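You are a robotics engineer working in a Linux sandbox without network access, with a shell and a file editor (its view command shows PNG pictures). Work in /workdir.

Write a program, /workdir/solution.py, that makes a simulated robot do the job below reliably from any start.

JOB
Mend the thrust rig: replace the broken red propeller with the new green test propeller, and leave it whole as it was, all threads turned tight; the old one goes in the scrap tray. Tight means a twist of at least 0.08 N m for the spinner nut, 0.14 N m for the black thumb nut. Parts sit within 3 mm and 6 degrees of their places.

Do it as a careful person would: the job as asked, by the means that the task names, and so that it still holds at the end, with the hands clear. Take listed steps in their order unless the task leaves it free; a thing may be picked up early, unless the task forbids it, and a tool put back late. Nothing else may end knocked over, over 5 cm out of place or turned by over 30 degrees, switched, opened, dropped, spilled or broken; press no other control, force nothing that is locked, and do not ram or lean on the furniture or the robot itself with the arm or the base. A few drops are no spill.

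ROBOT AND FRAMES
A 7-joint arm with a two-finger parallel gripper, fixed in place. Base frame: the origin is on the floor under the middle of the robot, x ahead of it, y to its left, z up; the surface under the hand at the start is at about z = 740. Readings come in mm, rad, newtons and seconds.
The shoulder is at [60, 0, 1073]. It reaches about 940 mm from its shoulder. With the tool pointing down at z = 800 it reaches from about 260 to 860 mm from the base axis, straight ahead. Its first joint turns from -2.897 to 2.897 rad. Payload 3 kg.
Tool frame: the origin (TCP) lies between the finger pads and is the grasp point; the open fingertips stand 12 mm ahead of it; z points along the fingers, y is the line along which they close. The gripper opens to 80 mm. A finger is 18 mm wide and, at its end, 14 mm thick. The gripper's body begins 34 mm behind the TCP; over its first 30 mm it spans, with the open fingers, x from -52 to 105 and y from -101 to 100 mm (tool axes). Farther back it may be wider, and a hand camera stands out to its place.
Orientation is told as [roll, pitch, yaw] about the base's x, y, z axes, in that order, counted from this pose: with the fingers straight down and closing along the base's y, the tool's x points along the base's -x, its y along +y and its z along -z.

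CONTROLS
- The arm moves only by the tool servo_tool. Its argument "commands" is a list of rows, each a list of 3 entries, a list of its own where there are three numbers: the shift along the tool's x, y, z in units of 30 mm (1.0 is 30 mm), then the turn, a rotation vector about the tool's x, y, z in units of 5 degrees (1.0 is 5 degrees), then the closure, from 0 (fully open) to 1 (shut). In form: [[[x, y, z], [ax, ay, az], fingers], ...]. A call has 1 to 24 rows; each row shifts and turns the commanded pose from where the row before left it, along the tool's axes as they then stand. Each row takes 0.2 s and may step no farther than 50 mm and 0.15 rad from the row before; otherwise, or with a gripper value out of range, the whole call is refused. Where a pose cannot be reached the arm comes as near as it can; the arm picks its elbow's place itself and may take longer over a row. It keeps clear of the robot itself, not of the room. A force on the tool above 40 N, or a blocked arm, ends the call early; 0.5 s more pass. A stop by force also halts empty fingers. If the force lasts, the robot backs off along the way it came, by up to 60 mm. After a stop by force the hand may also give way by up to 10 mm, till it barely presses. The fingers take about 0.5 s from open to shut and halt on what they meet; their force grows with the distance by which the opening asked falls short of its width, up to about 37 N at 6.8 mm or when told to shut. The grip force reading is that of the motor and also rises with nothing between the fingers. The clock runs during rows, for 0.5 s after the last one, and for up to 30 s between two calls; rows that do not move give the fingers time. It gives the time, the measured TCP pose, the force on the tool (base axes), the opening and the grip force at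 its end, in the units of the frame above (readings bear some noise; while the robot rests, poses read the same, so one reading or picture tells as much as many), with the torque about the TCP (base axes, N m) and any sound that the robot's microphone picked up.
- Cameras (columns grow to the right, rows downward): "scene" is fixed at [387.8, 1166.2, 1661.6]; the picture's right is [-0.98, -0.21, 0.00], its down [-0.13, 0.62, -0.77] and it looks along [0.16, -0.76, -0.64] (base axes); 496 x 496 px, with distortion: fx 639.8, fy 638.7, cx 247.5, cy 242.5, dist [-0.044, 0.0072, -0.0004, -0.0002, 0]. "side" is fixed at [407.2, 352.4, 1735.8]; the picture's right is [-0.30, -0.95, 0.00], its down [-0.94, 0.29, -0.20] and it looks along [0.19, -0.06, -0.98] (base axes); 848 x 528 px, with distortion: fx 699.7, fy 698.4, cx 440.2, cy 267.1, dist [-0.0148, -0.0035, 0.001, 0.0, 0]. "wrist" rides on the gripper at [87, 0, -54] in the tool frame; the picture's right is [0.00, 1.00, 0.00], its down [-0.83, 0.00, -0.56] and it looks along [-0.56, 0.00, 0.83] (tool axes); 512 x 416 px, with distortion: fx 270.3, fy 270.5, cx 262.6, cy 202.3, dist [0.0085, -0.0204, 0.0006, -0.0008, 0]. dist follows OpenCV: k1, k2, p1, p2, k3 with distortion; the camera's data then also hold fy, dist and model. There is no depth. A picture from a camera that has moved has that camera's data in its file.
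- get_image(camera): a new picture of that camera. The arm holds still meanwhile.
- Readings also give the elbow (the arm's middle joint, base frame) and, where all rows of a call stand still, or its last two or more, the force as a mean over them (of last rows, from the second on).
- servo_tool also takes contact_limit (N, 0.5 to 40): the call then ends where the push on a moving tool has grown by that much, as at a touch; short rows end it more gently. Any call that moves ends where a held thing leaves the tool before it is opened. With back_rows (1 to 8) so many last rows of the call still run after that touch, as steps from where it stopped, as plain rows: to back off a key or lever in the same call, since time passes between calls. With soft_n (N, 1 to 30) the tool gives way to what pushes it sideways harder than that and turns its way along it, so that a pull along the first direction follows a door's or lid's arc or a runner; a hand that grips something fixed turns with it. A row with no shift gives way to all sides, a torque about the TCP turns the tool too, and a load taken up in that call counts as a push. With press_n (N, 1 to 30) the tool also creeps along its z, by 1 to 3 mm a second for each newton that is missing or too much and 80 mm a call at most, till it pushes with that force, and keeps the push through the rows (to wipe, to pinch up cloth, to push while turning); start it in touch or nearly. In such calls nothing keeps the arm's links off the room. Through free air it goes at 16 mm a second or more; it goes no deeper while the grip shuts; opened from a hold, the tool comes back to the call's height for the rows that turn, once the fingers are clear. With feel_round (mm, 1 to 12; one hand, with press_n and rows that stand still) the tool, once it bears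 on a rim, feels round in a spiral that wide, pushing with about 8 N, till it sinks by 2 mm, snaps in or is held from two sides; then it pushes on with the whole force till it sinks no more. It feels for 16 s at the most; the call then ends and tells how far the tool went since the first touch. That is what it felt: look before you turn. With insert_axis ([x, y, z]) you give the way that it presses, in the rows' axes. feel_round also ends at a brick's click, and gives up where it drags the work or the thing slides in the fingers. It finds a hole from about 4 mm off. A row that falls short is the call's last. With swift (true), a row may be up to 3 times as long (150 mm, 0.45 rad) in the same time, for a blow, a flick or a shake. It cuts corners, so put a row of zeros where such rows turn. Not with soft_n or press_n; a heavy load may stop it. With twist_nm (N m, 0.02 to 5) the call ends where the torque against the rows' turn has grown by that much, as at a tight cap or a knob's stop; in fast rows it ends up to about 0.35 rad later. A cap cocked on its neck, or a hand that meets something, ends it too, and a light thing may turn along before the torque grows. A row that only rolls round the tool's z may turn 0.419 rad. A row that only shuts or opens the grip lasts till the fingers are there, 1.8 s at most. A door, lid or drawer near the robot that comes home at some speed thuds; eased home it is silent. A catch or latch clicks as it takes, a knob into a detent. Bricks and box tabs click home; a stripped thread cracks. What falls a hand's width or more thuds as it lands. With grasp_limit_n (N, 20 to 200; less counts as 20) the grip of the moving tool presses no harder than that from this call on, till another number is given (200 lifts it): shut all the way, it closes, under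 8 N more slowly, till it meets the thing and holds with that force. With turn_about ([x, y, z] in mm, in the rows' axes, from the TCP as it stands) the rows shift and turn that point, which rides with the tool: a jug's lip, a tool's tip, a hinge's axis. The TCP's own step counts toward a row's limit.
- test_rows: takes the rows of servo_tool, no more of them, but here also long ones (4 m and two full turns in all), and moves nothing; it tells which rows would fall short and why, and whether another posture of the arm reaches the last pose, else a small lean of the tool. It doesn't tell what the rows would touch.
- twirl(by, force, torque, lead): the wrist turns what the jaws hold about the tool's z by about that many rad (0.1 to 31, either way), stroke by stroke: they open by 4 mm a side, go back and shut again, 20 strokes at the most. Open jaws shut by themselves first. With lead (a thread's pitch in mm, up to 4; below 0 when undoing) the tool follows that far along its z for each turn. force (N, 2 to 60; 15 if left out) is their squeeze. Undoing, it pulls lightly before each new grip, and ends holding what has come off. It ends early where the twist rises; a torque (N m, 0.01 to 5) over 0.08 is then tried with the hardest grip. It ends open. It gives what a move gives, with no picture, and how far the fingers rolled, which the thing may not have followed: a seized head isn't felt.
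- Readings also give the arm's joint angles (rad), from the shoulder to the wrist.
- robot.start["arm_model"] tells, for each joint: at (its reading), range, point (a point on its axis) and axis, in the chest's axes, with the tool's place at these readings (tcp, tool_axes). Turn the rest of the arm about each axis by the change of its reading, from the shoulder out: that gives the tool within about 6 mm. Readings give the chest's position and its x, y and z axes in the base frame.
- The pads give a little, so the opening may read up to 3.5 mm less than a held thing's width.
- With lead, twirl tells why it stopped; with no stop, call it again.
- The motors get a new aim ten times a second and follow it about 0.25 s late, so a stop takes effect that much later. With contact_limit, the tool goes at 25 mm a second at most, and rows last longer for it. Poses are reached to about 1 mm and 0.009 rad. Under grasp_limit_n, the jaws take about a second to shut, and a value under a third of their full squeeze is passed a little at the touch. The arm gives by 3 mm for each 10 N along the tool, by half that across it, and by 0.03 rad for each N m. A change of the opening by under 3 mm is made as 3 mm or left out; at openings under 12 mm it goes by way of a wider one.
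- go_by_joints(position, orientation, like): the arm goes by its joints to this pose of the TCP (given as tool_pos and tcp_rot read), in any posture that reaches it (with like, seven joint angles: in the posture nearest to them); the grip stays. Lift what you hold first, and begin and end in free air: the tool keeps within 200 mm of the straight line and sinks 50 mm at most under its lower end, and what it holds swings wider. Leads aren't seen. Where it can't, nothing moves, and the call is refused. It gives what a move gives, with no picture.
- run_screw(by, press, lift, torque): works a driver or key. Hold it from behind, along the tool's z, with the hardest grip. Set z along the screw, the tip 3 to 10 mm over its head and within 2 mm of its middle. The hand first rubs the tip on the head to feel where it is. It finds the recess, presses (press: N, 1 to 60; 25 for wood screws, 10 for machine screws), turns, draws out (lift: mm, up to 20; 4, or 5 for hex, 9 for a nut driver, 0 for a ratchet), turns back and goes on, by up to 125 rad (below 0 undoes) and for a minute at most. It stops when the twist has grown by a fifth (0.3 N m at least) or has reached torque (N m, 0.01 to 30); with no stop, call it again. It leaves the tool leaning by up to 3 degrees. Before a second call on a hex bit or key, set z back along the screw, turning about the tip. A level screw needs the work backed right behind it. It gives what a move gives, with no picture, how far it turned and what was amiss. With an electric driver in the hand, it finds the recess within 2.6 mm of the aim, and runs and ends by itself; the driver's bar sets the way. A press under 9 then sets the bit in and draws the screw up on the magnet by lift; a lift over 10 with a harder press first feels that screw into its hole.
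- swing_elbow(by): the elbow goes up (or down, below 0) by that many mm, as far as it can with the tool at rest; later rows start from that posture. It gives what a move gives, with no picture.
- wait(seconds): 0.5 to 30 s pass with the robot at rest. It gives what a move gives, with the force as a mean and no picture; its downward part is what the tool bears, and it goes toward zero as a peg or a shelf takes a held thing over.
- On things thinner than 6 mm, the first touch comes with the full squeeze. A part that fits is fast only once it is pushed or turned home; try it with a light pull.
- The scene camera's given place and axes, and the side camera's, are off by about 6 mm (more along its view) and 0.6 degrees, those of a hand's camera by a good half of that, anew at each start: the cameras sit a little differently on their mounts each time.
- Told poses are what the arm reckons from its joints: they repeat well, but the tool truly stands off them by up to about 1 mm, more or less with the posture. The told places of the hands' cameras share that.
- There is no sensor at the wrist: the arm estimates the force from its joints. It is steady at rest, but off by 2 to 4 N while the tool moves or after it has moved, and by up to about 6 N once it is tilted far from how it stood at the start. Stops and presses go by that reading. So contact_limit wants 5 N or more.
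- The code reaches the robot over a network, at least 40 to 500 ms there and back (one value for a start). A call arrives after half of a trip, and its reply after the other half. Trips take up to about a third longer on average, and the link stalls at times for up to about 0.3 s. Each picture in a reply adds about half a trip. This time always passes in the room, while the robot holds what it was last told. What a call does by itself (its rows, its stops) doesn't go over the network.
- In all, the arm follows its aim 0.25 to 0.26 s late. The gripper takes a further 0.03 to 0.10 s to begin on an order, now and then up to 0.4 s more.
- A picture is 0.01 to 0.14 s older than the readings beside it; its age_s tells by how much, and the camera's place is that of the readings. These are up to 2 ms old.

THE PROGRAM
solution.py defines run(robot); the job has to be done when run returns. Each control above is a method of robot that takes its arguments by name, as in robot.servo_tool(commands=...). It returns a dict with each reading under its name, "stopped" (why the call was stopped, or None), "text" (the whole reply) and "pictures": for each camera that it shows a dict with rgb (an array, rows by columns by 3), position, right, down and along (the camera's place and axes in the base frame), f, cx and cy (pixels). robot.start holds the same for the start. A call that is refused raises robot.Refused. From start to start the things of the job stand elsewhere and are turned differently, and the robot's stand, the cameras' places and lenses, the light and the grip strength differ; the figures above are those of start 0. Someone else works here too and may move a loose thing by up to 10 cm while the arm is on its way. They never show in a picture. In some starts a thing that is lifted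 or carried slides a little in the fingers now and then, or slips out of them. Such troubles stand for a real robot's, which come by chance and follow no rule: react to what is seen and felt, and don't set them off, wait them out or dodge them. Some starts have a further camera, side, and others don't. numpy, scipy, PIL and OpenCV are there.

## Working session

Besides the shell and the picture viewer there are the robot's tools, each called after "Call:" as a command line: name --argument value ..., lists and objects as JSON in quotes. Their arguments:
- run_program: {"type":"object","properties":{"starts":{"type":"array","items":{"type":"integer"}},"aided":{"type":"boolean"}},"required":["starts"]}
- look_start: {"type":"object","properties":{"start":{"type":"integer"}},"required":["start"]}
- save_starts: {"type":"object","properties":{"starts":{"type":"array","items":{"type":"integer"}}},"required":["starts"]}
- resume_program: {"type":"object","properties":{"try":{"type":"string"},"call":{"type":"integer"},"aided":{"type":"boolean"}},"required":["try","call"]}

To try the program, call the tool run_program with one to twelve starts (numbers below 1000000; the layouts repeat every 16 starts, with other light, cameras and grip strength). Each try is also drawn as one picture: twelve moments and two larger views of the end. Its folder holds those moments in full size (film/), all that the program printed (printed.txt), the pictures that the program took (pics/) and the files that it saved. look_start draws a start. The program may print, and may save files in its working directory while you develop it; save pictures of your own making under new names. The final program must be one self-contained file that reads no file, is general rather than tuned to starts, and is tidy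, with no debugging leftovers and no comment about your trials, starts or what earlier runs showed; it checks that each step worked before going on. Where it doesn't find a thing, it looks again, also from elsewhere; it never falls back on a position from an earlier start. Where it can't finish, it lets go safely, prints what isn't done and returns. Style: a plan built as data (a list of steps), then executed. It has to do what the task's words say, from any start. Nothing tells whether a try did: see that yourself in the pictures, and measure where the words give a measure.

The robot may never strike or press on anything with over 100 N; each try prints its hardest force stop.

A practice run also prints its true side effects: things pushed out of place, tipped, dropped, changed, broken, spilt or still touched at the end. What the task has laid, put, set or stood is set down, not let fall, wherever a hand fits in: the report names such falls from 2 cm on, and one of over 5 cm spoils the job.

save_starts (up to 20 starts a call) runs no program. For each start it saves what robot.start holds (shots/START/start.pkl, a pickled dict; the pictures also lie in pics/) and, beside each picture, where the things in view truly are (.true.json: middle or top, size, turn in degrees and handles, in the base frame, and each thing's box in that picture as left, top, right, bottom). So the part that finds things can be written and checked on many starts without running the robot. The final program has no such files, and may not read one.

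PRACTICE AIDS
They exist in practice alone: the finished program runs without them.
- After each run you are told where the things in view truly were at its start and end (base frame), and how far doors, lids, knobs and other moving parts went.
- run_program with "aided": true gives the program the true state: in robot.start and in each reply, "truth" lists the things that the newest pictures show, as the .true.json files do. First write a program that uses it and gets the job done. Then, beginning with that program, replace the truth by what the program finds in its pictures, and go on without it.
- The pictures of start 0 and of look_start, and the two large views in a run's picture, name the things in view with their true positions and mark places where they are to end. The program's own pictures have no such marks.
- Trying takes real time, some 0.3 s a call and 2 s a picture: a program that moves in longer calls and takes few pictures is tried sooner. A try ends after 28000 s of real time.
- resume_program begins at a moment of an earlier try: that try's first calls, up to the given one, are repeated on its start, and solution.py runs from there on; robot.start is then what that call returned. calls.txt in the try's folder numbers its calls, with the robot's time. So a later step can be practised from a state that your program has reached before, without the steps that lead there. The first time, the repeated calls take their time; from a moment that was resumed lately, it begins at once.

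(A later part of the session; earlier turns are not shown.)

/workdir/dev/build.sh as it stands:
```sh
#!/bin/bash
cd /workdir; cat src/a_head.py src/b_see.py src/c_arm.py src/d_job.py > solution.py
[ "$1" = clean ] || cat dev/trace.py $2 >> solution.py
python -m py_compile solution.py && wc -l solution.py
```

```bash
cd /workdir && sed -n 800,1140p src/d_job.py
```

```text
            sideways = np.eye(3) - np.outer(ray, ray)
            weight, pull = weight + sideways, pull + sideways @ view.eye
        top = np.linalg.solve(weight, pull)
        rest = min((0.0, TRAY_FLOOR, PEG_SEAT), key=lambda one: abs(self.bench + one + HUB_TALL - top[2]))
        if abs(self.bench + rest + HUB_TALL - top[2]) > 4:
            raise Trouble(f'the hub of the {part.name} does not show clearly')
        part.place = self.level(top, rest)
        return part.place

    # ------------------------------------------------------------ threads

    def thread_tilt(self, nut, cone):
        """The lean that the hand needs at this nut; a swing round it needs a little more."""
        tilt = self.arm.lean(nut.home + UP * (nut.grip + 6))
        size = np.linalg.norm(tilt)
        return tilt * (1 / np.cos(self.CONE) + 0.005 / size) if cone and size else tilt

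    @staticmethod
    def nut_pose(nut, foot, tilt):
        """The TCP for a grip on a nut; a leaning hand stands higher, to keep its fingertips clear."""
        return foot + UP * (nut.grip - 6) + turn(tilt) @ UP * (6 + 26 * np.linalg.norm(tilt))

    def stroke_start(self, nut, way, cone):
        """Yaw and tilt at which a stroke begins; `way` is 1 to tighten, -1 to undo."""
        bearing, tilt = self.arm.bearing(nut.home), self.thread_tilt(nut, cone)
        if cone:
            return bearing + way * self.CONE, spin(way * self.CONE) @ tilt
        return bearing + TWIST_RANGE[way > 0], tilt

    def regrip(self, nut, way, cone, force):
        """Open, go back round the nut with the fingertips lifted clear, and grip it again."""
        arm = self.arm
        yaw, tilt = self.stroke_start(nut, way, cone)
        pose = self.nut_pose(nut, nut.home + UP * max(nut.rise, 1.5), tilt)
        if apart(arm.place, pose) > 6 or arm.place[2] > pose[2] + 8:
            arm.run(arm.jaws(nut.wide + 12))
            self.travel(pose, yaw, tilt)
        else:
            arm.run(arm.jaws(nut.wide + 9) + arm.path(arm.aim + UP * 4) + arm.roll(yaw))
            arm.sync()
            arm.run(arm.path(pose, yaw, tilt) + arm.rest())
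        arm.settle(pose, arm.measured()[1], tilt, within=0.7, tries=2)
        if abs(arm.grip(force) - nut.wide) > 3.5:
            if arm.opening < nut.wide / 2:
                nut.on_rig, nut.fell = False, True
            raise self.miss(nut, 'is not to be gripped on its thread')

    def turn_nut(self, nut, way, cone, twist=None, angle=None, sweep=0.41):
        """One stroke with the jaws shut. Returns whether the twist stopped it."""
        arm = self.arm
        angle = angle or (2 * self.CONE if cone else STROKE)
        before, (start, yaw, tilt) = arm.measured()[1], (arm.aim, arm.yaw, arm.tilt)
        climb = -way * angle * LEAD / (2 * np.pi) * (way < 0 or nut.rise > 2)
        if cone:
            rows = []
            for share in np.linspace(0, 1, int(np.ceil(angle / min(sweep, 0.1))) + 1)[1:]:
                swung = spin(-way * angle * share) @ tilt
                shift = self.nut_pose(nut, start, swung) - self.nut_pose(nut, start, tilt) + UP * climb * share
                rows.append(arm.row(start + shift, yaw - way * angle * share, swung))
        else:
            rows = arm.roll(yaw - way * angle, climb, sweep)
        stopped = arm.send(rows, **({'twist_nm': twist} if twist else {}))
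        if stopped and 'torque' not in stopped:
            raise Trouble(stopped)
        nut.rise = float(np.clip(nut.rise + (arm.measured()[1] - before) * LEAD / (2 * np.pi), 0, nut.lead_in + 0.5))
        return bool(stopped)

    def comes_free(self):
        """A light pull, and back: does the gripped nut follow the hand?"""
        arm = self.arm
        height, aim = arm.place[2], arm.aim
        arm.send(arm.path(at_height(aim, max(aim[2], height) + 3.4), step=1.2) + arm.rest(2))
        follows = arm.place[2] - height > 1.7
        arm.run(arm.path(aim))
        return follows

    def unscrew(self, nut):
        """Turn the nut till a pull lifts it, then take it off with the hand's back to the rig.

        A loose thumb nut stays on its long stud while the hand goes back round it; the spinner has to be kept hold of.
        """
        leaning = self.thread_tilt(nut, cone=False).any()
        if nut.on_rig:
            self.sight_post(nut)
            if leaning:
                self.regrip(nut, -1, True, FIRM)
                self.turn_nut(nut, -1, True)
            for _ in range(16):
                self.regrip(nut, -1, False, LIGHT if leaning else FIRM)
                self.turn_nut(nut, -1, False)
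                if nut.rise > nut.lead_in - 1.5 and self.comes_free():
                    break
            else:
                raise GiveUp(f'the {nut.name} does not come off')
        nut.rise = nut.lead_in
        kept = nut is self.spinner and nut.on_rig
        if not kept:
            self.regrip(nut, -1, True, FIRM)
        self.lift(nut, nut.home + UP * nut.rise, 10)
        if kept:
            self.arm.run(self.arm.roll(self.stroke_start(nut, -1, True)[0]))

    def sight_post(self, nut):
        """Take a thumb nut's place anew with the arm in the posture that it will work in."""
        if not nut.along or nut.rise:
            return
        arm, rig = self.arm, self.rig
        arm.run(arm.jaws(80))
        self.travel(self.level(nut.home, self.CLEAR), arm.bearing(nut.home))
        place, axes, share = locate_guard(arm.look(), rig.place, spin(rig.yaw), [0.5, 0.5, 0.5], [0.001, 0.001, 0.002])
        if share > 0.3:
            nut.home = self.level(place + axes[:, 0] * nut.along, nut.seat)

    def start_thread(self, nut):
        """Set the nut on its thread and turn it till a pull no longer lifts it."""
        arm = self.arm
        cone = self.thread_tilt(nut, cone=False).any()
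        if nut is self.spinner and nut.fell:
            self.lay_free(nut)
            self.set_blades(self.parts['green propeller'], self.blade_yaw)
        self.centre_nut(nut)
        yaw, tilt = self.stroke_start(nut, 1, True)
        pose = nut.home + UP * nut.lead_in - orientation(yaw, tilt) @ nut.in_hand
        self.carry(pose, yaw, tilt)
        for ahead, aside in ((0, 0), (0, 0), (1.3, 0), (-1.3, 0), (0, 1.3), (0, -1.3)):
            arm.close_in(pose + UP * 8 + spin(yaw) @ [ahead, aside, 0], yaw, tilt)
            height = arm.touch(pose[2] - 4)
            self.check_hold()
            upside_down = nut.fell and nut.along and (height is None or height < pose[2] - 2)
            if height is not None and height < pose[2] + 2.5 and not upside_down:
                nut.rise = nut.lead_in
                self.turn_nut(nut, 1, cone, angle=None if cone else self.CONE - TWIST_RANGE[0])
                if not self.comes_free():
                    self.check_hold()
                    self.held, nut.on_rig, nut.place = None, True, nut.home
                    return
            arm.creep(at_height(arm.aim, pose[2] + 14))
            self.check_hold()
            if upside_down:
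                self.set_aside(nut)
                self.turn_over(nut)
                raise Trouble(f'the {nut.name} sank too far onto its stud, and has been turned over')
        raise Trouble(f'the {nut.name} did not take the thread')

    def takes_twist(self, nut, cone):
        """Try the nut twice with a hard grip: does it at once take more than the twist asked?"""
        for _ in range(2):
            self.regrip(nut, 1, cone, WRENCH)
            if not self.turn_nut(nut, 1, cone, twist=nut.tight + 0.06, angle=0.3, sweep=0.04):
                return False
        return True

    def tighten(self, nut):
        """Run the nut down till it takes its twist, pull it up hard, and feel that it sits on its seat."""
        arm = self.arm
        leaning = self.thread_tilt(nut, cone=False).any()
        if leaning:
            self.regrip(nut, 1, True, FIRM)
            self.turn_nut(nut, 1, True)
        for _ in range(int(nut.rise / LEAD * 1.2) + 5):
            reaches_seat = nut.rise < LEAD / 2
            self.regrip(nut, 1, False, LIGHT)
            self.turn_nut(nut, 1, False)
            if reaches_seat and self.takes_twist(nut, leaning):
                break
        else:
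            raise Trouble(f'the {nut.name} does not get tight')
        if self.comes_free():
            nut.on_rig = False
            raise Trouble(f'the {nut.name} is not on its thread')
        self.regrip(nut, 1, leaning, WRENCH)
        self.turn_nut(nut, 1, leaning, angle=2 * self.CONE, sweep=0.1)
        self.let_go(nut)
        nut.rise = max(self.feel_top(nut.home + UP * nut.tall, arm.yaw) - nut.home[2] - nut.tall, 0.0)
        if nut.rise > 1.5:
            raise Trouble(f'the {nut.name} stands over its seat')
        nut.rise = 0.0

    # ------------------------------------------------------------ the steps of the plan

    def take_off(self, name):
        part = self.parts[name]
        if part.on_rig:
            self.check_spot(part)
        self.hold(part)
        self.set_aside(part)

    def note_blades(self, name):
        self.blade_yaw = self.blades_on_shaft(self.parts[name])

    def screw_on(self, name):
        nut = self.parts[name]
        if not nut.on_rig:
            self.start_thread(nut)
        self.tighten(nut)

    def scrap(self, name):
        """Set the propeller down in the middle of the tray, along its length."""
        arm, part = self.arm, self.parts[name]
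        tray = self.seek_tray()
        self.hold(part)
        across = heading(tray.yaw + np.pi / 2)
        spot = self.level(tray.place + across * 10 * np.sign(np.dot(across, arm.shoulder - tray.place)), TRAY_FLOOR)
        self.lower_onto(part, spot, self.yaws_along(spot, tray.yaw))
        round_it = Chart(arm.look(), at_height(arm.place, spot[2]) - heading(arm.yaw) * 20, 22, 1.0)
        if np.median(warmth(round_it.rgb)[round_it.known]) > 0.17:
            raise Trouble('the tray is no longer under the hand')
        self.note_left(part)
        self.let_go(part)
        tray = self.seek_tray()
        seen = self.finder(part)(arm.look(), self.level(tray.place, TRAY_FLOOR + 5), 40)
        if seen is None or any(np.abs((seen.place - tray.place) @ spin(tray.yaw))[:2] > (50, 40)):
            raise Trouble(f'the {name} does not show in the tray')

    def mount_propeller(self, name):
        """Slip the hub over the shaft, then set the blades as the old ones stood."""
        arm, part = self.arm, self.parts[name]
        if not part.on_rig:
            self.hold(part)
            yaw, clear = self.blade_yaw, SHAFT_TOP - HUB_SEAT
            pose = part.home - orientation(yaw) @ part.in_hand
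            self.carry(pose, yaw, NO_TILT)
            for ahead, aside in ((0, 0), (1.4, 0), (-1.4, 0), (0, 1.4), (0, -1.4), (2.8, 0), (-2.8, 0)):
                arm.close_in(pose + UP * (clear + 4) + spin(yaw) @ [ahead, aside, 0], yaw, NO_TILT)
                height = arm.touch(pose[2] - 3)
                self.check_hold()
                if height is not None and height < pose[2] + 8:
                    break
                arm.creep(at_height(arm.aim, pose[2] + clear + 14))
            else:
                self.set_aside(part)
                raise Trouble(f'the {name} does not go on the shaft')
            part.on_rig, part.place = True, part.home
            self.let_go(part)
        self.set_blades(part, self.blade_yaw)

    def mount_guard(self):
        """Set the guard over its two studs, aimed by how it shows in the hand."""
        arm, guard = self.arm, self.guard
        near, far = (part.home for part in self.parts.values() if part.along)
        home, clear = at_height((near + far) / 2, guard.home[2]), STUD_TOP - GUARD_SEAT
        bar = direction(far - near)
        if not guard.on_rig:
            self.hold(guard)
            yaw = nearest_angle(bar - guard.askew, arm.bearing(home) + 0.8, np.pi)
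            bar = yaw + guard.askew
            self.carry(home, yaw, NO_TILT)
            place, axes = guard.in_hand, HAND_DOWN @ spin(guard.askew)
            for ahead, aside in ((0, 0), (0, 0), (1.2, 0), (-1.2, 0), (0, 1.2), (0, -1.2)):
                view = arm.look()
                hand, hand_axes = view.tool
                fits = [locate_guard(view, hand + hand_axes @ place - UP * slid, hand_axes @ axes,
                                     [4, 4, 4], [0.1, 0.1, 0.03]) for slid in (0, 6, 12)]
                place, axes, share = max(fits, key=lambda fit: fit[2])
                if share < 0.25:
                    self.set_aside(guard)
                    raise Trouble('the guard does not show clearly in the hand')
                place, axes = hand_axes.T @ (place - hand), hand_axes.T @ axes
                yaw, tilt = yaw_and_tilt(spin(bar) @ axes.T, yaw)
                pose = home - orientation(yaw, tilt) @ place
                arm.close_in(pose + UP * (clear + 3) + spin(bar) @ [ahead, aside, 0], yaw, tilt)
                height = arm.touch(pose[2] - 4)
                self.check_hold()
                if height is not None and height < pose[2] + 3:
                    break
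                arm.creep(at_height(arm.aim, pose[2] + clear + 13))
            else:
                self.set_aside(guard)
                raise Trouble('the guard does not go on its posts')
            guard.on_rig, guard.place, guard.yaw = True, home, bar
            self.let_go(guard)
        try:
            self.check_guard()
        except Trouble:
            guard.on_rig, guard.fell = False, True
            raise

    def check_guard(self):
        rig = self.rig
        self.travel(self.level(rig.place, 175), self.arm.bearing(rig.place))
        place, axes, share = locate_guard(self.arm.look(), rig.place, spin(rig.yaw), [4, 4, 4], [0.1, 0.1, 0.1])
        if share < 0.3 or np.linalg.norm(place - rig.place) > 2.5 or axes[2, 2] < np.cos(0.035):
            raise Trouble('the guard does not sit on its posts')

    def withdraw(self):
        arm = self.arm
        bearing = arm.bearing(self.rig.place)
        arm.run(arm.jaws(80))
        self.travel(self.level(self.rig.place - heading(bearing) * 220, 320), bearing)


PLAN = [
    ('find the rig', Job.find_rig),
    ('measure the rig', Job.measure_rig),
    ('survey the bench', Job.survey_bench),
    ('look over the whole rig', Job.note_scene),
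    ('take off the near thumb nut', Job.take_off, 'near thumb nut'),
    ('take off the far thumb nut', Job.take_off, 'far thumb nut'),
    ('take off the guard', Job.take_off, 'guard'),
    ('note how the blades stand', Job.note_blades, 'red propeller'),
    ('look over the open rig', Job.note_scene),
    ('take off the spinner nut', Job.take_off, 'spinner nut'),
    ('put the red propeller in the scrap tray', Job.scrap, 'red propeller'),
    ('put the green propeller on the shaft', Job.mount_propeller, 'green propeller'),
    ('look over the rig with its new propeller', Job.note_scene),
    ('screw the spinner nut on tight', Job.screw_on, 'spinner nut'),
    ('put the guard on its posts', Job.mount_guard),
    ('look over the rig with its guard', Job.note_scene),
    ('screw the near thumb nut on tight', Job.screw_on, 'near thumb nut'),
    ('screw the far thumb nut on tight', Job.screw_on, 'far thumb nut'),
    ('check the guard', Job.check_guard),
    ('take the hand clear', Job.withdraw),
]
TRIES = 8


def attempt(job, title, action, *arguments):
    for _ in range(TRIES):
        try:
            return action(job, *arguments)
        except Trouble as trouble:
            print(f'{title}: {trouble}')
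            job.recover()
    raise GiveUp(f'{TRIES} tries failed')


def run(robot):
    job = Job(robot)
    for number, step in enumerate(PLAN):
        try:
            attempt(job, *step)
        except Exception as reason:
            job.stand_down()
            print(f'Stopped at "{step[0]}": {reason!r}.')
            print('Not done: ' + '; '.join(title for title, *_ in PLAN[number:]) + '.')
            return
    print('The rig is mended.')
```

```bash
cd /workdir && cat dev/x6.py dev/x7.tpl dev/mk7.sh dev/trace.py; cat src/c_arm.py
```

```text
# experiment: deliberate drops during carries, with the normal recovery
N_DROPS, SHARE = 3, 0.85
_carry = Job.carry; _S = {}
def _dropping(self, place, yaw, tilt):
    arm, part = self.arm, self.held
    if not _S:
        pic = arm.robot.start['pictures']['scene']
        _S['rng'] = rng = np.random.default_rng(int(abs(np.sum(pic['position']) * 1000 + pic['f'] * 77)) % 1000003 + 1)
        keys = [(n, i) for n in self.parts for i in (0, 1) if (n, i) not in (('red propeller', 1), ('green propeller', 0))]
        _S['plan'] = [keys[i] for i in rng.permutation(len(keys))[:N_DROPS]]; _log('DROPPLAN', _S['plan'])
    inward, outward = apart(place, part.home) < 20, apart(arm.aim, part.home) < 20
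    key = (part.name, int(inward))
    if inward == outward or key not in _S['plan']: return _carry(self, place, yaw, tilt)
    _S['plan'].remove(key); share = _S['rng'].uniform(0.02, SHARE); real = arm.run
    def cut(rows, **k):
        arm.run = real
        way = np.cumsum([np.hypot(*r[0][:2]) for r in rows]); n = int(np.searchsorted(way, way[-1] * (1 - share if inward else share)))
        rows = rows[:n] + [[r[0], r[1], 1 - (arm.opening + 4) / 80] for r in rows[n:n + 2]]
        arm.send(rows); arm.sync(); arm.send(arm.jaws(0) + arm.rest(2))
        _log('DROPAT', part.name, 'in' if inward else 'out', (spin(-self.away) @ (arm.place - self.level(self.rig.place, 0))).round())
    arm.run = cut
    return _carry(self, place, yaw, tilt)
Job.carry = _dropping

# experiment: many deliberate drops of one kind of part near the rig, each followed by the normal recovery
import os as _os
KINDS = %s
CYCLES, NEAR, FAR = %d, %d, %d
def _true(job, part):
    key = {'near thumb nut': 'thumb', 'far thumb nut': 'thumb', 'guard': 'guard', 'spinner nut': 'spinner', 'red propeller': 'red', 'green propeller': 'green'}[part.name]
    job.arm.look()
    T = _pk.load(open('v%%03d.pkl' %% _N[1], 'rb'))['truth'] or []
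    return [((spin(-job.away) @ (np.array(t['centre']) - job.level(job.rig.place, 0))).round().astype(int).tolist(), round(t['yaw'] - np.degrees(job.away)), t.get('tilt')) for t in T if key in t['name'] and 'centre' in t and t['centre'][2] < 835]
def _drop_cycles(job):
    arm = job.arm; part = job.parts[_S['kind']]; rng = _S['rng']
    for n in range(CYCLES):
        attempt(job, 'take', Job.centre_nut if part.tight else Job.hold, part)
        d = rng.uniform(NEAR, FAR); way = np.array(part.door, float); way *= d / np.linalg.norm(way)
        yaw = nearest_angle(job.rig.yaw if part is job.guard else job.blade_yaw if part.colour else job.away, arm.bearing(part.home) + 0.8, np.pi)
        if not part.tight and d > 60: yaw += rng.uniform(-0.5, 0.5) * (d - 60) / 100
        try:
            job.carry(job.door(part), yaw, NO_TILT); job.carry(part.home + spin(job.away) @ way, yaw, NO_TILT)
        except Trouble as t: print('carry', t); job.recover(); continue
        arm.send(arm.jaws(arm.opening + 5) + arm.rest(2)); arm.send(arm.jaws(0) + arm.rest(2))
        at = (spin(-job.away) @ (arm.place - job.level(job.rig.place, 0))).round()
        job.note_left(part, fell=True); job.recover()
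        for v in job.overviews(): lay = _true(job, part)
        t0 = arm.now['t']; _log('DROPAT', n, part.name, at, lay); _print('DROP', n, part.name, at, lay)
        attempt(job, "recover %%d" %% n, Job.take_off, part.name)
        if part.tight: attempt(job, 'stand %%d' %% n, lambda j, p: (j.centre_nut(p), j.set_aside(p)), part)
        if part is job.spinner: attempt(job, 'blades', Job.set_blades, job.parts['red propeller'], job.blade_yaw)
        _print('  ok %%d s' %% (arm.now['t'] - t0), _true(job, part)[:1])
_S = {}
_run7 = run
def run(robot):
    pic = robot.start['pictures']['scene']
    _S['rng'] = rng = np.random.default_rng(int(abs(np.sum(pic['position']) * 1000 + pic['f'] * 77)) %% 1000003 + 5)
    _S['kind'] = kind = KINDS[rng.integers(len(KINDS))]
    last = {'guard': 7, 'spinner nut': 10, 'near thumb nut': 5, 'far thumb nut': 6, 'red propeller': 10, 'green propeller': 11}[kind]
    PLAN[last:] = [('drops', _drop_cycles)]
    _run7(robot)
#!/bin/bash
# mk7.sh "['guard']" cycles near far
python -c "open('/workdir/dev/x7.py','w').write(open('/workdir/dev/x7.tpl').read()%(\"$1\",$2,$3,$4))"; /workdir/dev/build.sh dev dev/x7.py


# ================= dev tracing (not part of the final program)
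import pickle as _pk, sys as _sys, traceback as _tb
np.set_printoptions(precision=2, suppress=True, linewidth=250)
_LOG = open('log.txt', 'w', buffering=1)
_N = [0, 0]
def _log(*a): print(*a, file=_LOG)
_call = Arm.call
def _who():
    f = _sys._getframe(2); names = []
    while f and f.f_code.co_name not in ('attempt', '_attempt2'):
        n = f.f_code.co_name
        if n not in ('send', 'run', 'wrapped', '<lambda>'): names.append(n)
        f = f.f_back
    return '<'.join(names[:3])
def _traced(self, control, **k):
    r = _call(self, control, **k); _N[0] += 1
    if control == 'get_image':
        _N[1] += 1; name = 'v%03d' % _N[1]
        pic = dict(r['pictures'][k['camera']]); cv2.imwrite(name + '.png', np.asarray(pic.pop('rgb'))[:, :, ::-1])
        _pk.dump(dict(pic=pic, p=self.place, R=self.axes, mount=self.mount, cam=k['camera'], truth=r.get('truth')), open(name + '.pkl', 'wb'))
        T = [(t['name'].replace('propeller', 'p')[:9], t['centre'], t['yaw'], t.get('tilt')) for t in (r.get('truth') or []) if 'centre' in t and 'leaflet' not in t['name'] and apart(t['centre'], self.place) < 95]
        _log('%4d %6.1f %s %s %s' % (_N[0], self.now['t'], name, _who(), k['camera']), str(T).replace('.0', '') if T else '')
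    else:
        p, yaw, tilt = self.measured(); extra = [l[:110] for l in r['text'].split('\n') if l.startswith(('stopped', 'sound', 'heard', 'fingers')) or 'short' in l or 'microphone' in l]
        _log('%4d %6.1f %s' % (_N[0], r['t'], _who()), ' '.join('%s=%.3g' % (a[:5], b) for a, b in k.items() if np.isscalar(b)), p.round(1), 'y%.2f' % yaw, np.degrees(tilt[:2]).round(1), 'F', np.array(r.get('mean force', r['force'])).round(1), 'Tz %.2f' % r['torque'][2], 'op', r['opening'], 'g', r['gripper_force'], 'q%.1f,%.1f,%.1f,%.1f' % tuple(np.array(r['joint angles'])[[0, 1, 2, 4]]), ' | '.join(extra))
    return r
Arm.call = _traced
def _wrap(owner, name):
    f = owner[name] if isinstance(owner, dict) else getattr(owner, name)
    def wrapped(*a, **k):
        out = f(*a, **k)
        if _sys._getframe(1).f_code.co_name not in ('find_leaning_guard', '<listcomp>'): _log('            =', name, str(out).replace('array', '').replace('\n', '').replace('np.float64', '').replace(', tilt=None', '').replace(', eye=None', '')[:260])
        return out
    owner.__setitem__(name, wrapped) if isinstance(owner, dict) else setattr(owner, name, wrapped)
for _n in ('find_guard', 'find_tray', 'find_propeller', 'find_hole', 'find_nuts', 'find_changes', 'find_leaning_guard', 'calibrate', 'locate_guard'): _wrap(globals(), _n)
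for _n in ('feel_top', 'free_spot', 'locate_hub', 'blades_on_shaft', 'comes_free', 'turn_nut', 'roomiest', 'tip_over'): _wrap(Job, _n)
_wrap(Arm, 'touch')
def _snap(owner, name, before, after):
    f = getattr(owner, name)
    def wrapped(self, *a, **k):
        arm = getattr(self, 'arm', self)
        if before: arm.look()
        out = f(self, *a, **k)
        if after: arm.look()
        return out
    setattr(owner, name, wrapped)
_snap(Job, 'lift', 1, 1); _snap(Job, 'let_go', 1, 1); _snap(Arm, 'close_in', 0, 1); _snap(Job, 'recover', 1, 0)
_attempt = attempt
def _attempt2(job, title, *a):
    _log('#### %s t=%.0f' % (title, job.arm.now['t']))
    try: return _attempt(job, title, *a)
    except (Trouble, GiveUp): raise
    except Exception:
        _log(_tb.format_exc()); _print(_tb.format_exc()[-600:]); raise
attempt = _attempt2
_print = print
def print(*a, **k):
    if 'file' not in k: _print('!!!!', *a, file=_LOG)
    _print(*a, **k)
_run = run
def run(robot):
    _log([(t['name'], t.get('centre'), t['size'], t['yaw']) for t in robot.start.get('truth', []) if 'leaflet' in t['name'] or 'tray' in t['name']])
    try: _run(robot)
    except Exception:
        _log(_tb.format_exc()); raise
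# ---------------------------------------------------------------- the arm

HAND_DOWN = np.diag([-1.0, 1.0, -1.0])
TWIST_RANGE = (-1.85, 3.45)        # the hand's yaw less the arm's bearing, as the wrist allows
WRIST_BEND = 1.84                  # the forearm's dip and the hand's outward tilt together
STROKE = TWIST_RANGE[1] - TWIST_RANGE[0]


def orientation(yaw, tilt=NO_TILT):
    return turn(tilt) @ spin(yaw) @ HAND_DOWN


def yaw_and_tilt(axes, near):
    side = np.cross(-UP, axes[:, 2])
    tilt = side * np.arcsin(np.linalg.norm(side)) / max(np.linalg.norm(side), 1e-9)
    level = turn(-tilt) @ axes @ HAND_DOWN
    return float(nearest_angle(direction(level[:, 0]), near)), tilt


def pitched(yaw, pitch):
    """The tilt that keeps the jaws level; above 0, the fingers point ahead and the camera dips."""
    return np.cross(heading(yaw), UP) * pitch


def hover(tilt):
    """The height of the TCP at which the fingertips just clear a level surface."""
    angle = np.linalg.norm(tilt)
    return (TIP + 1.5) * np.cos(angle) + 9 * np.sin(angle)


def hand_gaps(points, place, yaw, tilt, opening):
    """How near each piece of the hand comes to the points, at this pose and on its way there along its own axis."""
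    fingers = [(-wide, wide, *sorted((side * opening / 2, side * (opening / 2 + thick))), front)
               for wide, thick, front in ((9.5, 14.5, TIP), (11, 27, -8)) for side in (1, -1)]
    x, y, z = ((points - place) @ orientation(yaw, tilt)).T
    return np.sqrt([np.min((x - x.clip(left, right)) ** 2 + (y - y.clip(low, high)) ** 2 + (z - front).clip(0) ** 2,
                           initial=1e4) for left, right, low, high, front in HAND + fingers])


class Arm:
    """Moves in the base frame. A pose is a place, a yaw and a small tilt (a rotation vector)."""

    def __init__(self, robot):
        self.robot, self.now = robot, robot.start
        joints = np.array(robot.start['arm_model']['point'], float)
        self.shoulder = np.array(robot.start['chest position'], float) + joints[1]
        self.upper, self.fore = np.linalg.norm(joints[3] - joints[1]), np.linalg.norm(joints[5] - joints[3])
        self.closure = float(np.clip(1 - self.opening / 80, 0, 1))
        self.mount = np.zeros(7)
        self.gains = {camera: white_balance(picture) for camera, picture in robot.start['pictures'].items()}
        eye, axes = camera_pose(robot.start['pictures']['wrist'])
        self.seen_by_camera = axes.T @ (self.place - eye), axes.T @ self.axes
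        self.sync()

    @property
    def place(self):
        return np.array(self.now['tool_pos'], float)

    @property
    def axes(self):
        return Rotation.from_euler('xyz', self.now['tcp_rot']).as_matrix() @ HAND_DOWN

    @property
    def opening(self):
        return self.now['opening']

    @property
    def empty(self):
        return self.opening < 1.5

    def measured(self):
        joints = self.now['joint angles']
        return (self.place, *yaw_and_tilt(self.axes, joints[0] + joints[2] - joints[6]))

    def sync(self):
        self.aim, self.yaw, self.tilt = self.measured()

    def call(self, control, **arguments):
        try:
            reply = getattr(self.robot, control)(**arguments)
        except self.robot.Refused as refusal:
            self.sync()
            raise Trouble(f'{control} was refused: {refusal}')
        if 'tool_pos' in reply:
            self.now = reply
        return reply

    def look(self, camera='wrist'):
        picture = self.call('get_image', camera=camera)['pictures'][camera]
        picture = dict(picture, rgb=picture['rgb'] * self.gains[camera])
        if camera != 'wrist':
            return View(picture)
        eye, axes = camera_pose(picture)
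        return View(picture, self.mount, (eye + axes @ self.seen_by_camera[0], axes @ self.seen_by_camera[1]))

    def bearing(self, place):
        return direction(place - self.shoulder)

    def can_turn(self, place, yaw):
        return TWIST_RANGE[0] <= yaw - self.bearing(place) <= TWIST_RANGE[1]

    def wrist(self, place, tilt):
        """The wrist's place from the shoulder, and how much farther the arm could stretch."""
        wrist = place + turn(tilt) @ (207 * UP - 88 * heading(self.bearing(place))) - self.shoulder
        return wrist, self.upper + self.fore - 3 - np.linalg.norm(wrist)

    def reaches(self, place, tilt):
        """Whether the pose is neither too far for the arm, nor folds its elbow or bends its wrist back too much."""
        wrist, slack = self.wrist(place, tilt)
        span = np.linalg.norm(wrist)
        if slack < 0 or span < 235:
            return False
        forearm_dip = (np.arccos((span ** 2 + self.fore ** 2 - self.upper ** 2) / (2 * span * self.fore))
                       - np.arcsin(wrist[2] / span))
        return forearm_dip + np.dot(tilt, pitched(self.bearing(place), 1)) < WRIST_BEND

    def lean(self, place):
        """The least outward tilt of the hand that brings `place` within reach."""
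        for angle in np.radians(np.arange(0, 25, 0.25)):
            tilt = pitched(self.bearing(place), angle)
            if self.wrist(place, tilt)[1] >= 0:
                break
        return tilt

    def row(self, place, yaw, tilt):
        before = orientation(self.yaw, self.tilt)
        shift = before.T @ (place - self.aim)
        swing = Rotation.from_matrix(before.T @ orientation(yaw, tilt)).as_rotvec()
        self.aim, self.yaw, self.tilt = place, yaw, tilt
        return [(shift / 30).tolist(), (swing / np.radians(5)).tolist(), self.closure]

    def path(self, place, yaw=None, tilt=None, step=45.0, sweep=0.14):
        """Rows in a straight line; a long way is eased at both ends."""
        start = self.aim, self.yaw, self.tilt
        way = (place - self.aim, 0.0 if yaw is None else yaw - self.yaw, NO_TILT if tilt is None else tilt - self.tilt)
        rows = max(np.linalg.norm(way[0]) / step, (abs(way[1]) + np.linalg.norm(way[2])) / sweep, 1)
        eased = step > 20 and rows > 1
        shares = np.linspace(0, 1, int(np.ceil(rows * 1.5 + 1 if eased else rows)) + 1)[1:]
        if eased:
            shares = shares ** 2 * (3 - 2 * shares)
        return [self.row(*(first + share * part for first, part in zip(start, way))) for share in shares]

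    def back(self, by):
        """The place that far back along the hand's own axis."""
        return self.aim + turn(self.tilt) @ UP * by

    def roll(self, yaw, rise=0.0, sweep=0.41):
        """Rows that turn the hand about its own axis."""
        return self.path(self.back(rise), yaw, step=1.0, sweep=sweep)

    def rest(self, rows=1):
        return [[[0, 0, 0], [0, 0, 0], self.closure]] * rows

    def jaws(self, width):
        self.closure = float(np.clip(1 - width / 80, 0, 1))
        return self.rest()

    def send(self, rows, **options):
        """Run the rows; returns why they were stopped, if they were."""
        for first in range(0, len(rows), 24):
            stopped = self.call('servo_tool', commands=rows[first:first + 24], **options)['stopped']
            if stopped:
                self.sync()
                return stopped
        return None

    def run(self, rows, **options):
        stopped = self.send(rows, **options)
        if stopped:
            raise Trouble(stopped)

    def creep(self, place, yaw=None, tilt=None, limit=12):
        """Go slowly where something could be in the way."""
        self.run(self.path(place, yaw, tilt, step=5.0) + self.rest(), contact_limit=limit)

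    def square_elbow(self):
        """In free air: bring the elbow back over the line from the shoulder to the hand, if it has drifted aside.

        A hand that is rolled far round draws the elbow aside by itself, so the drift can only be told otherwise.
        """
        joints, aim = np.array(self.now['joint angles']), self.aim
        if abs(joints[2]) > 0.3 and abs(self.yaw - self.bearing(aim)) < 1:
            self.run(self.path(self.back(50)) + self.rest())
            joints[[0, 2, 4, 6]] = self.bearing(aim), 0, 0, self.bearing(aim) - self.yaw
            with suppress(Trouble):
                self.call('go_by_joints', position=self.now['tool_pos'], orientation=self.now['tcp_rot'],
                          like=joints.tolist())
            yaw, tilt = self.yaw, self.tilt
            self.sync()
            self.run(self.path(aim, yaw, tilt) + self.rest())

    def settle(self, place, yaw, tilt, within=0.3, tries=4):
        """Close the last millimetre to a pose in free air.

        The arm ignores small steps and overshoots the way it came, so each try
        backs off and comes in again by the same way, aimed against the last miss.
        """
        back = UP * 2.6 + heading(self.bearing(place) + np.pi / 2) * 1.5
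        for _ in range(tries):
            at, at_yaw, at_tilt = self.measured()
            miss = place - at
            if (np.linalg.norm(miss * [1, 1, 0.5]) < within and abs(yaw - at_yaw) < within / 40
                    and np.linalg.norm(tilt - at_tilt) < within / 30):
                return
            if np.linalg.norm(miss) > 4:
                raise Trouble('the hand does not get to its place')
            aim = self.aim + miss
            self.run(self.path(aim + back, self.yaw + yaw - at_yaw, self.tilt + tilt - at_tilt) + self.rest()
                     + self.path(aim) + self.rest())

    def close_in(self, place, yaw, tilt):
        self.sync()
        self.creep(place, yaw, tilt)
        self.settle(place, yaw, tilt)

    def touch(self, floor, limit=5):
        """Go down till the hand bears on something; returns its height there, or None at `floor`."""
        for _ in range(6):
            reach = min(self.aim[2] - floor, 19.0)
            if reach < 0.2:
                return None
            self.send(self.path(self.aim - UP * reach, step=0.8), contact_limit=limit)
            height = self.place[2]
            self.send(self.path(self.aim - UP * 1.6) + self.rest())
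            if height - self.place[2] < 0.7:
                height = self.place[2]
                self.send(self.path(self.aim + UP * 1.2))
                return height
        return None

    def grip(self, force):
        self.run(self.jaws(0) + self.rest(), grasp_limit_n=force)
        return self.opening
```

```bash
cd /workdir && dev/build.sh dev && cat runs/051_start421/printed.txt | tail -20; ls runs | tail -14
```

```text
1923 solution.py
take off the guard: the guard did not come to stand
put the red propeller in the scrap tray: stopped in row 11: the held thing left the tool; the commanded pose is now the measured one
put the red propeller in the scrap tray: there is no room for the hand at the red propeller
put the red propeller in the scrap tray: there is no room for the hand at the red propeller
put the red propeller in the scrap tray: there is no room for the hand at the red propeller
put the red propeller in the scrap tray: there is no room for the hand at the red propeller
put the red propeller in the scrap tray: there is no room for the hand at the red propeller
put the red propeller in the scrap tray: there is no room for the hand at the red propeller
put the red propeller in the scrap tray: there is no room for the hand at the red propeller
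Stopped at "put the red propeller in the scrap tray": GiveUp('8 tries failed').
Not done: put the red propeller in the scrap tray; put the green propeller on the shaft; look over the rig with its new propeller; screw the spinner nut on tight; put the guard on its posts; look over the rig with its guard; screw the near thumb nut on tight; screw the far thumb nut on tight; check the guard; take the hand clear.
050_start411
050_start412
051_start402
051_start413
051_start414
051_start415
051_start416
051_start417
051_start418
051_start419
051_start420
051_start421
051_start424
051_start426
```

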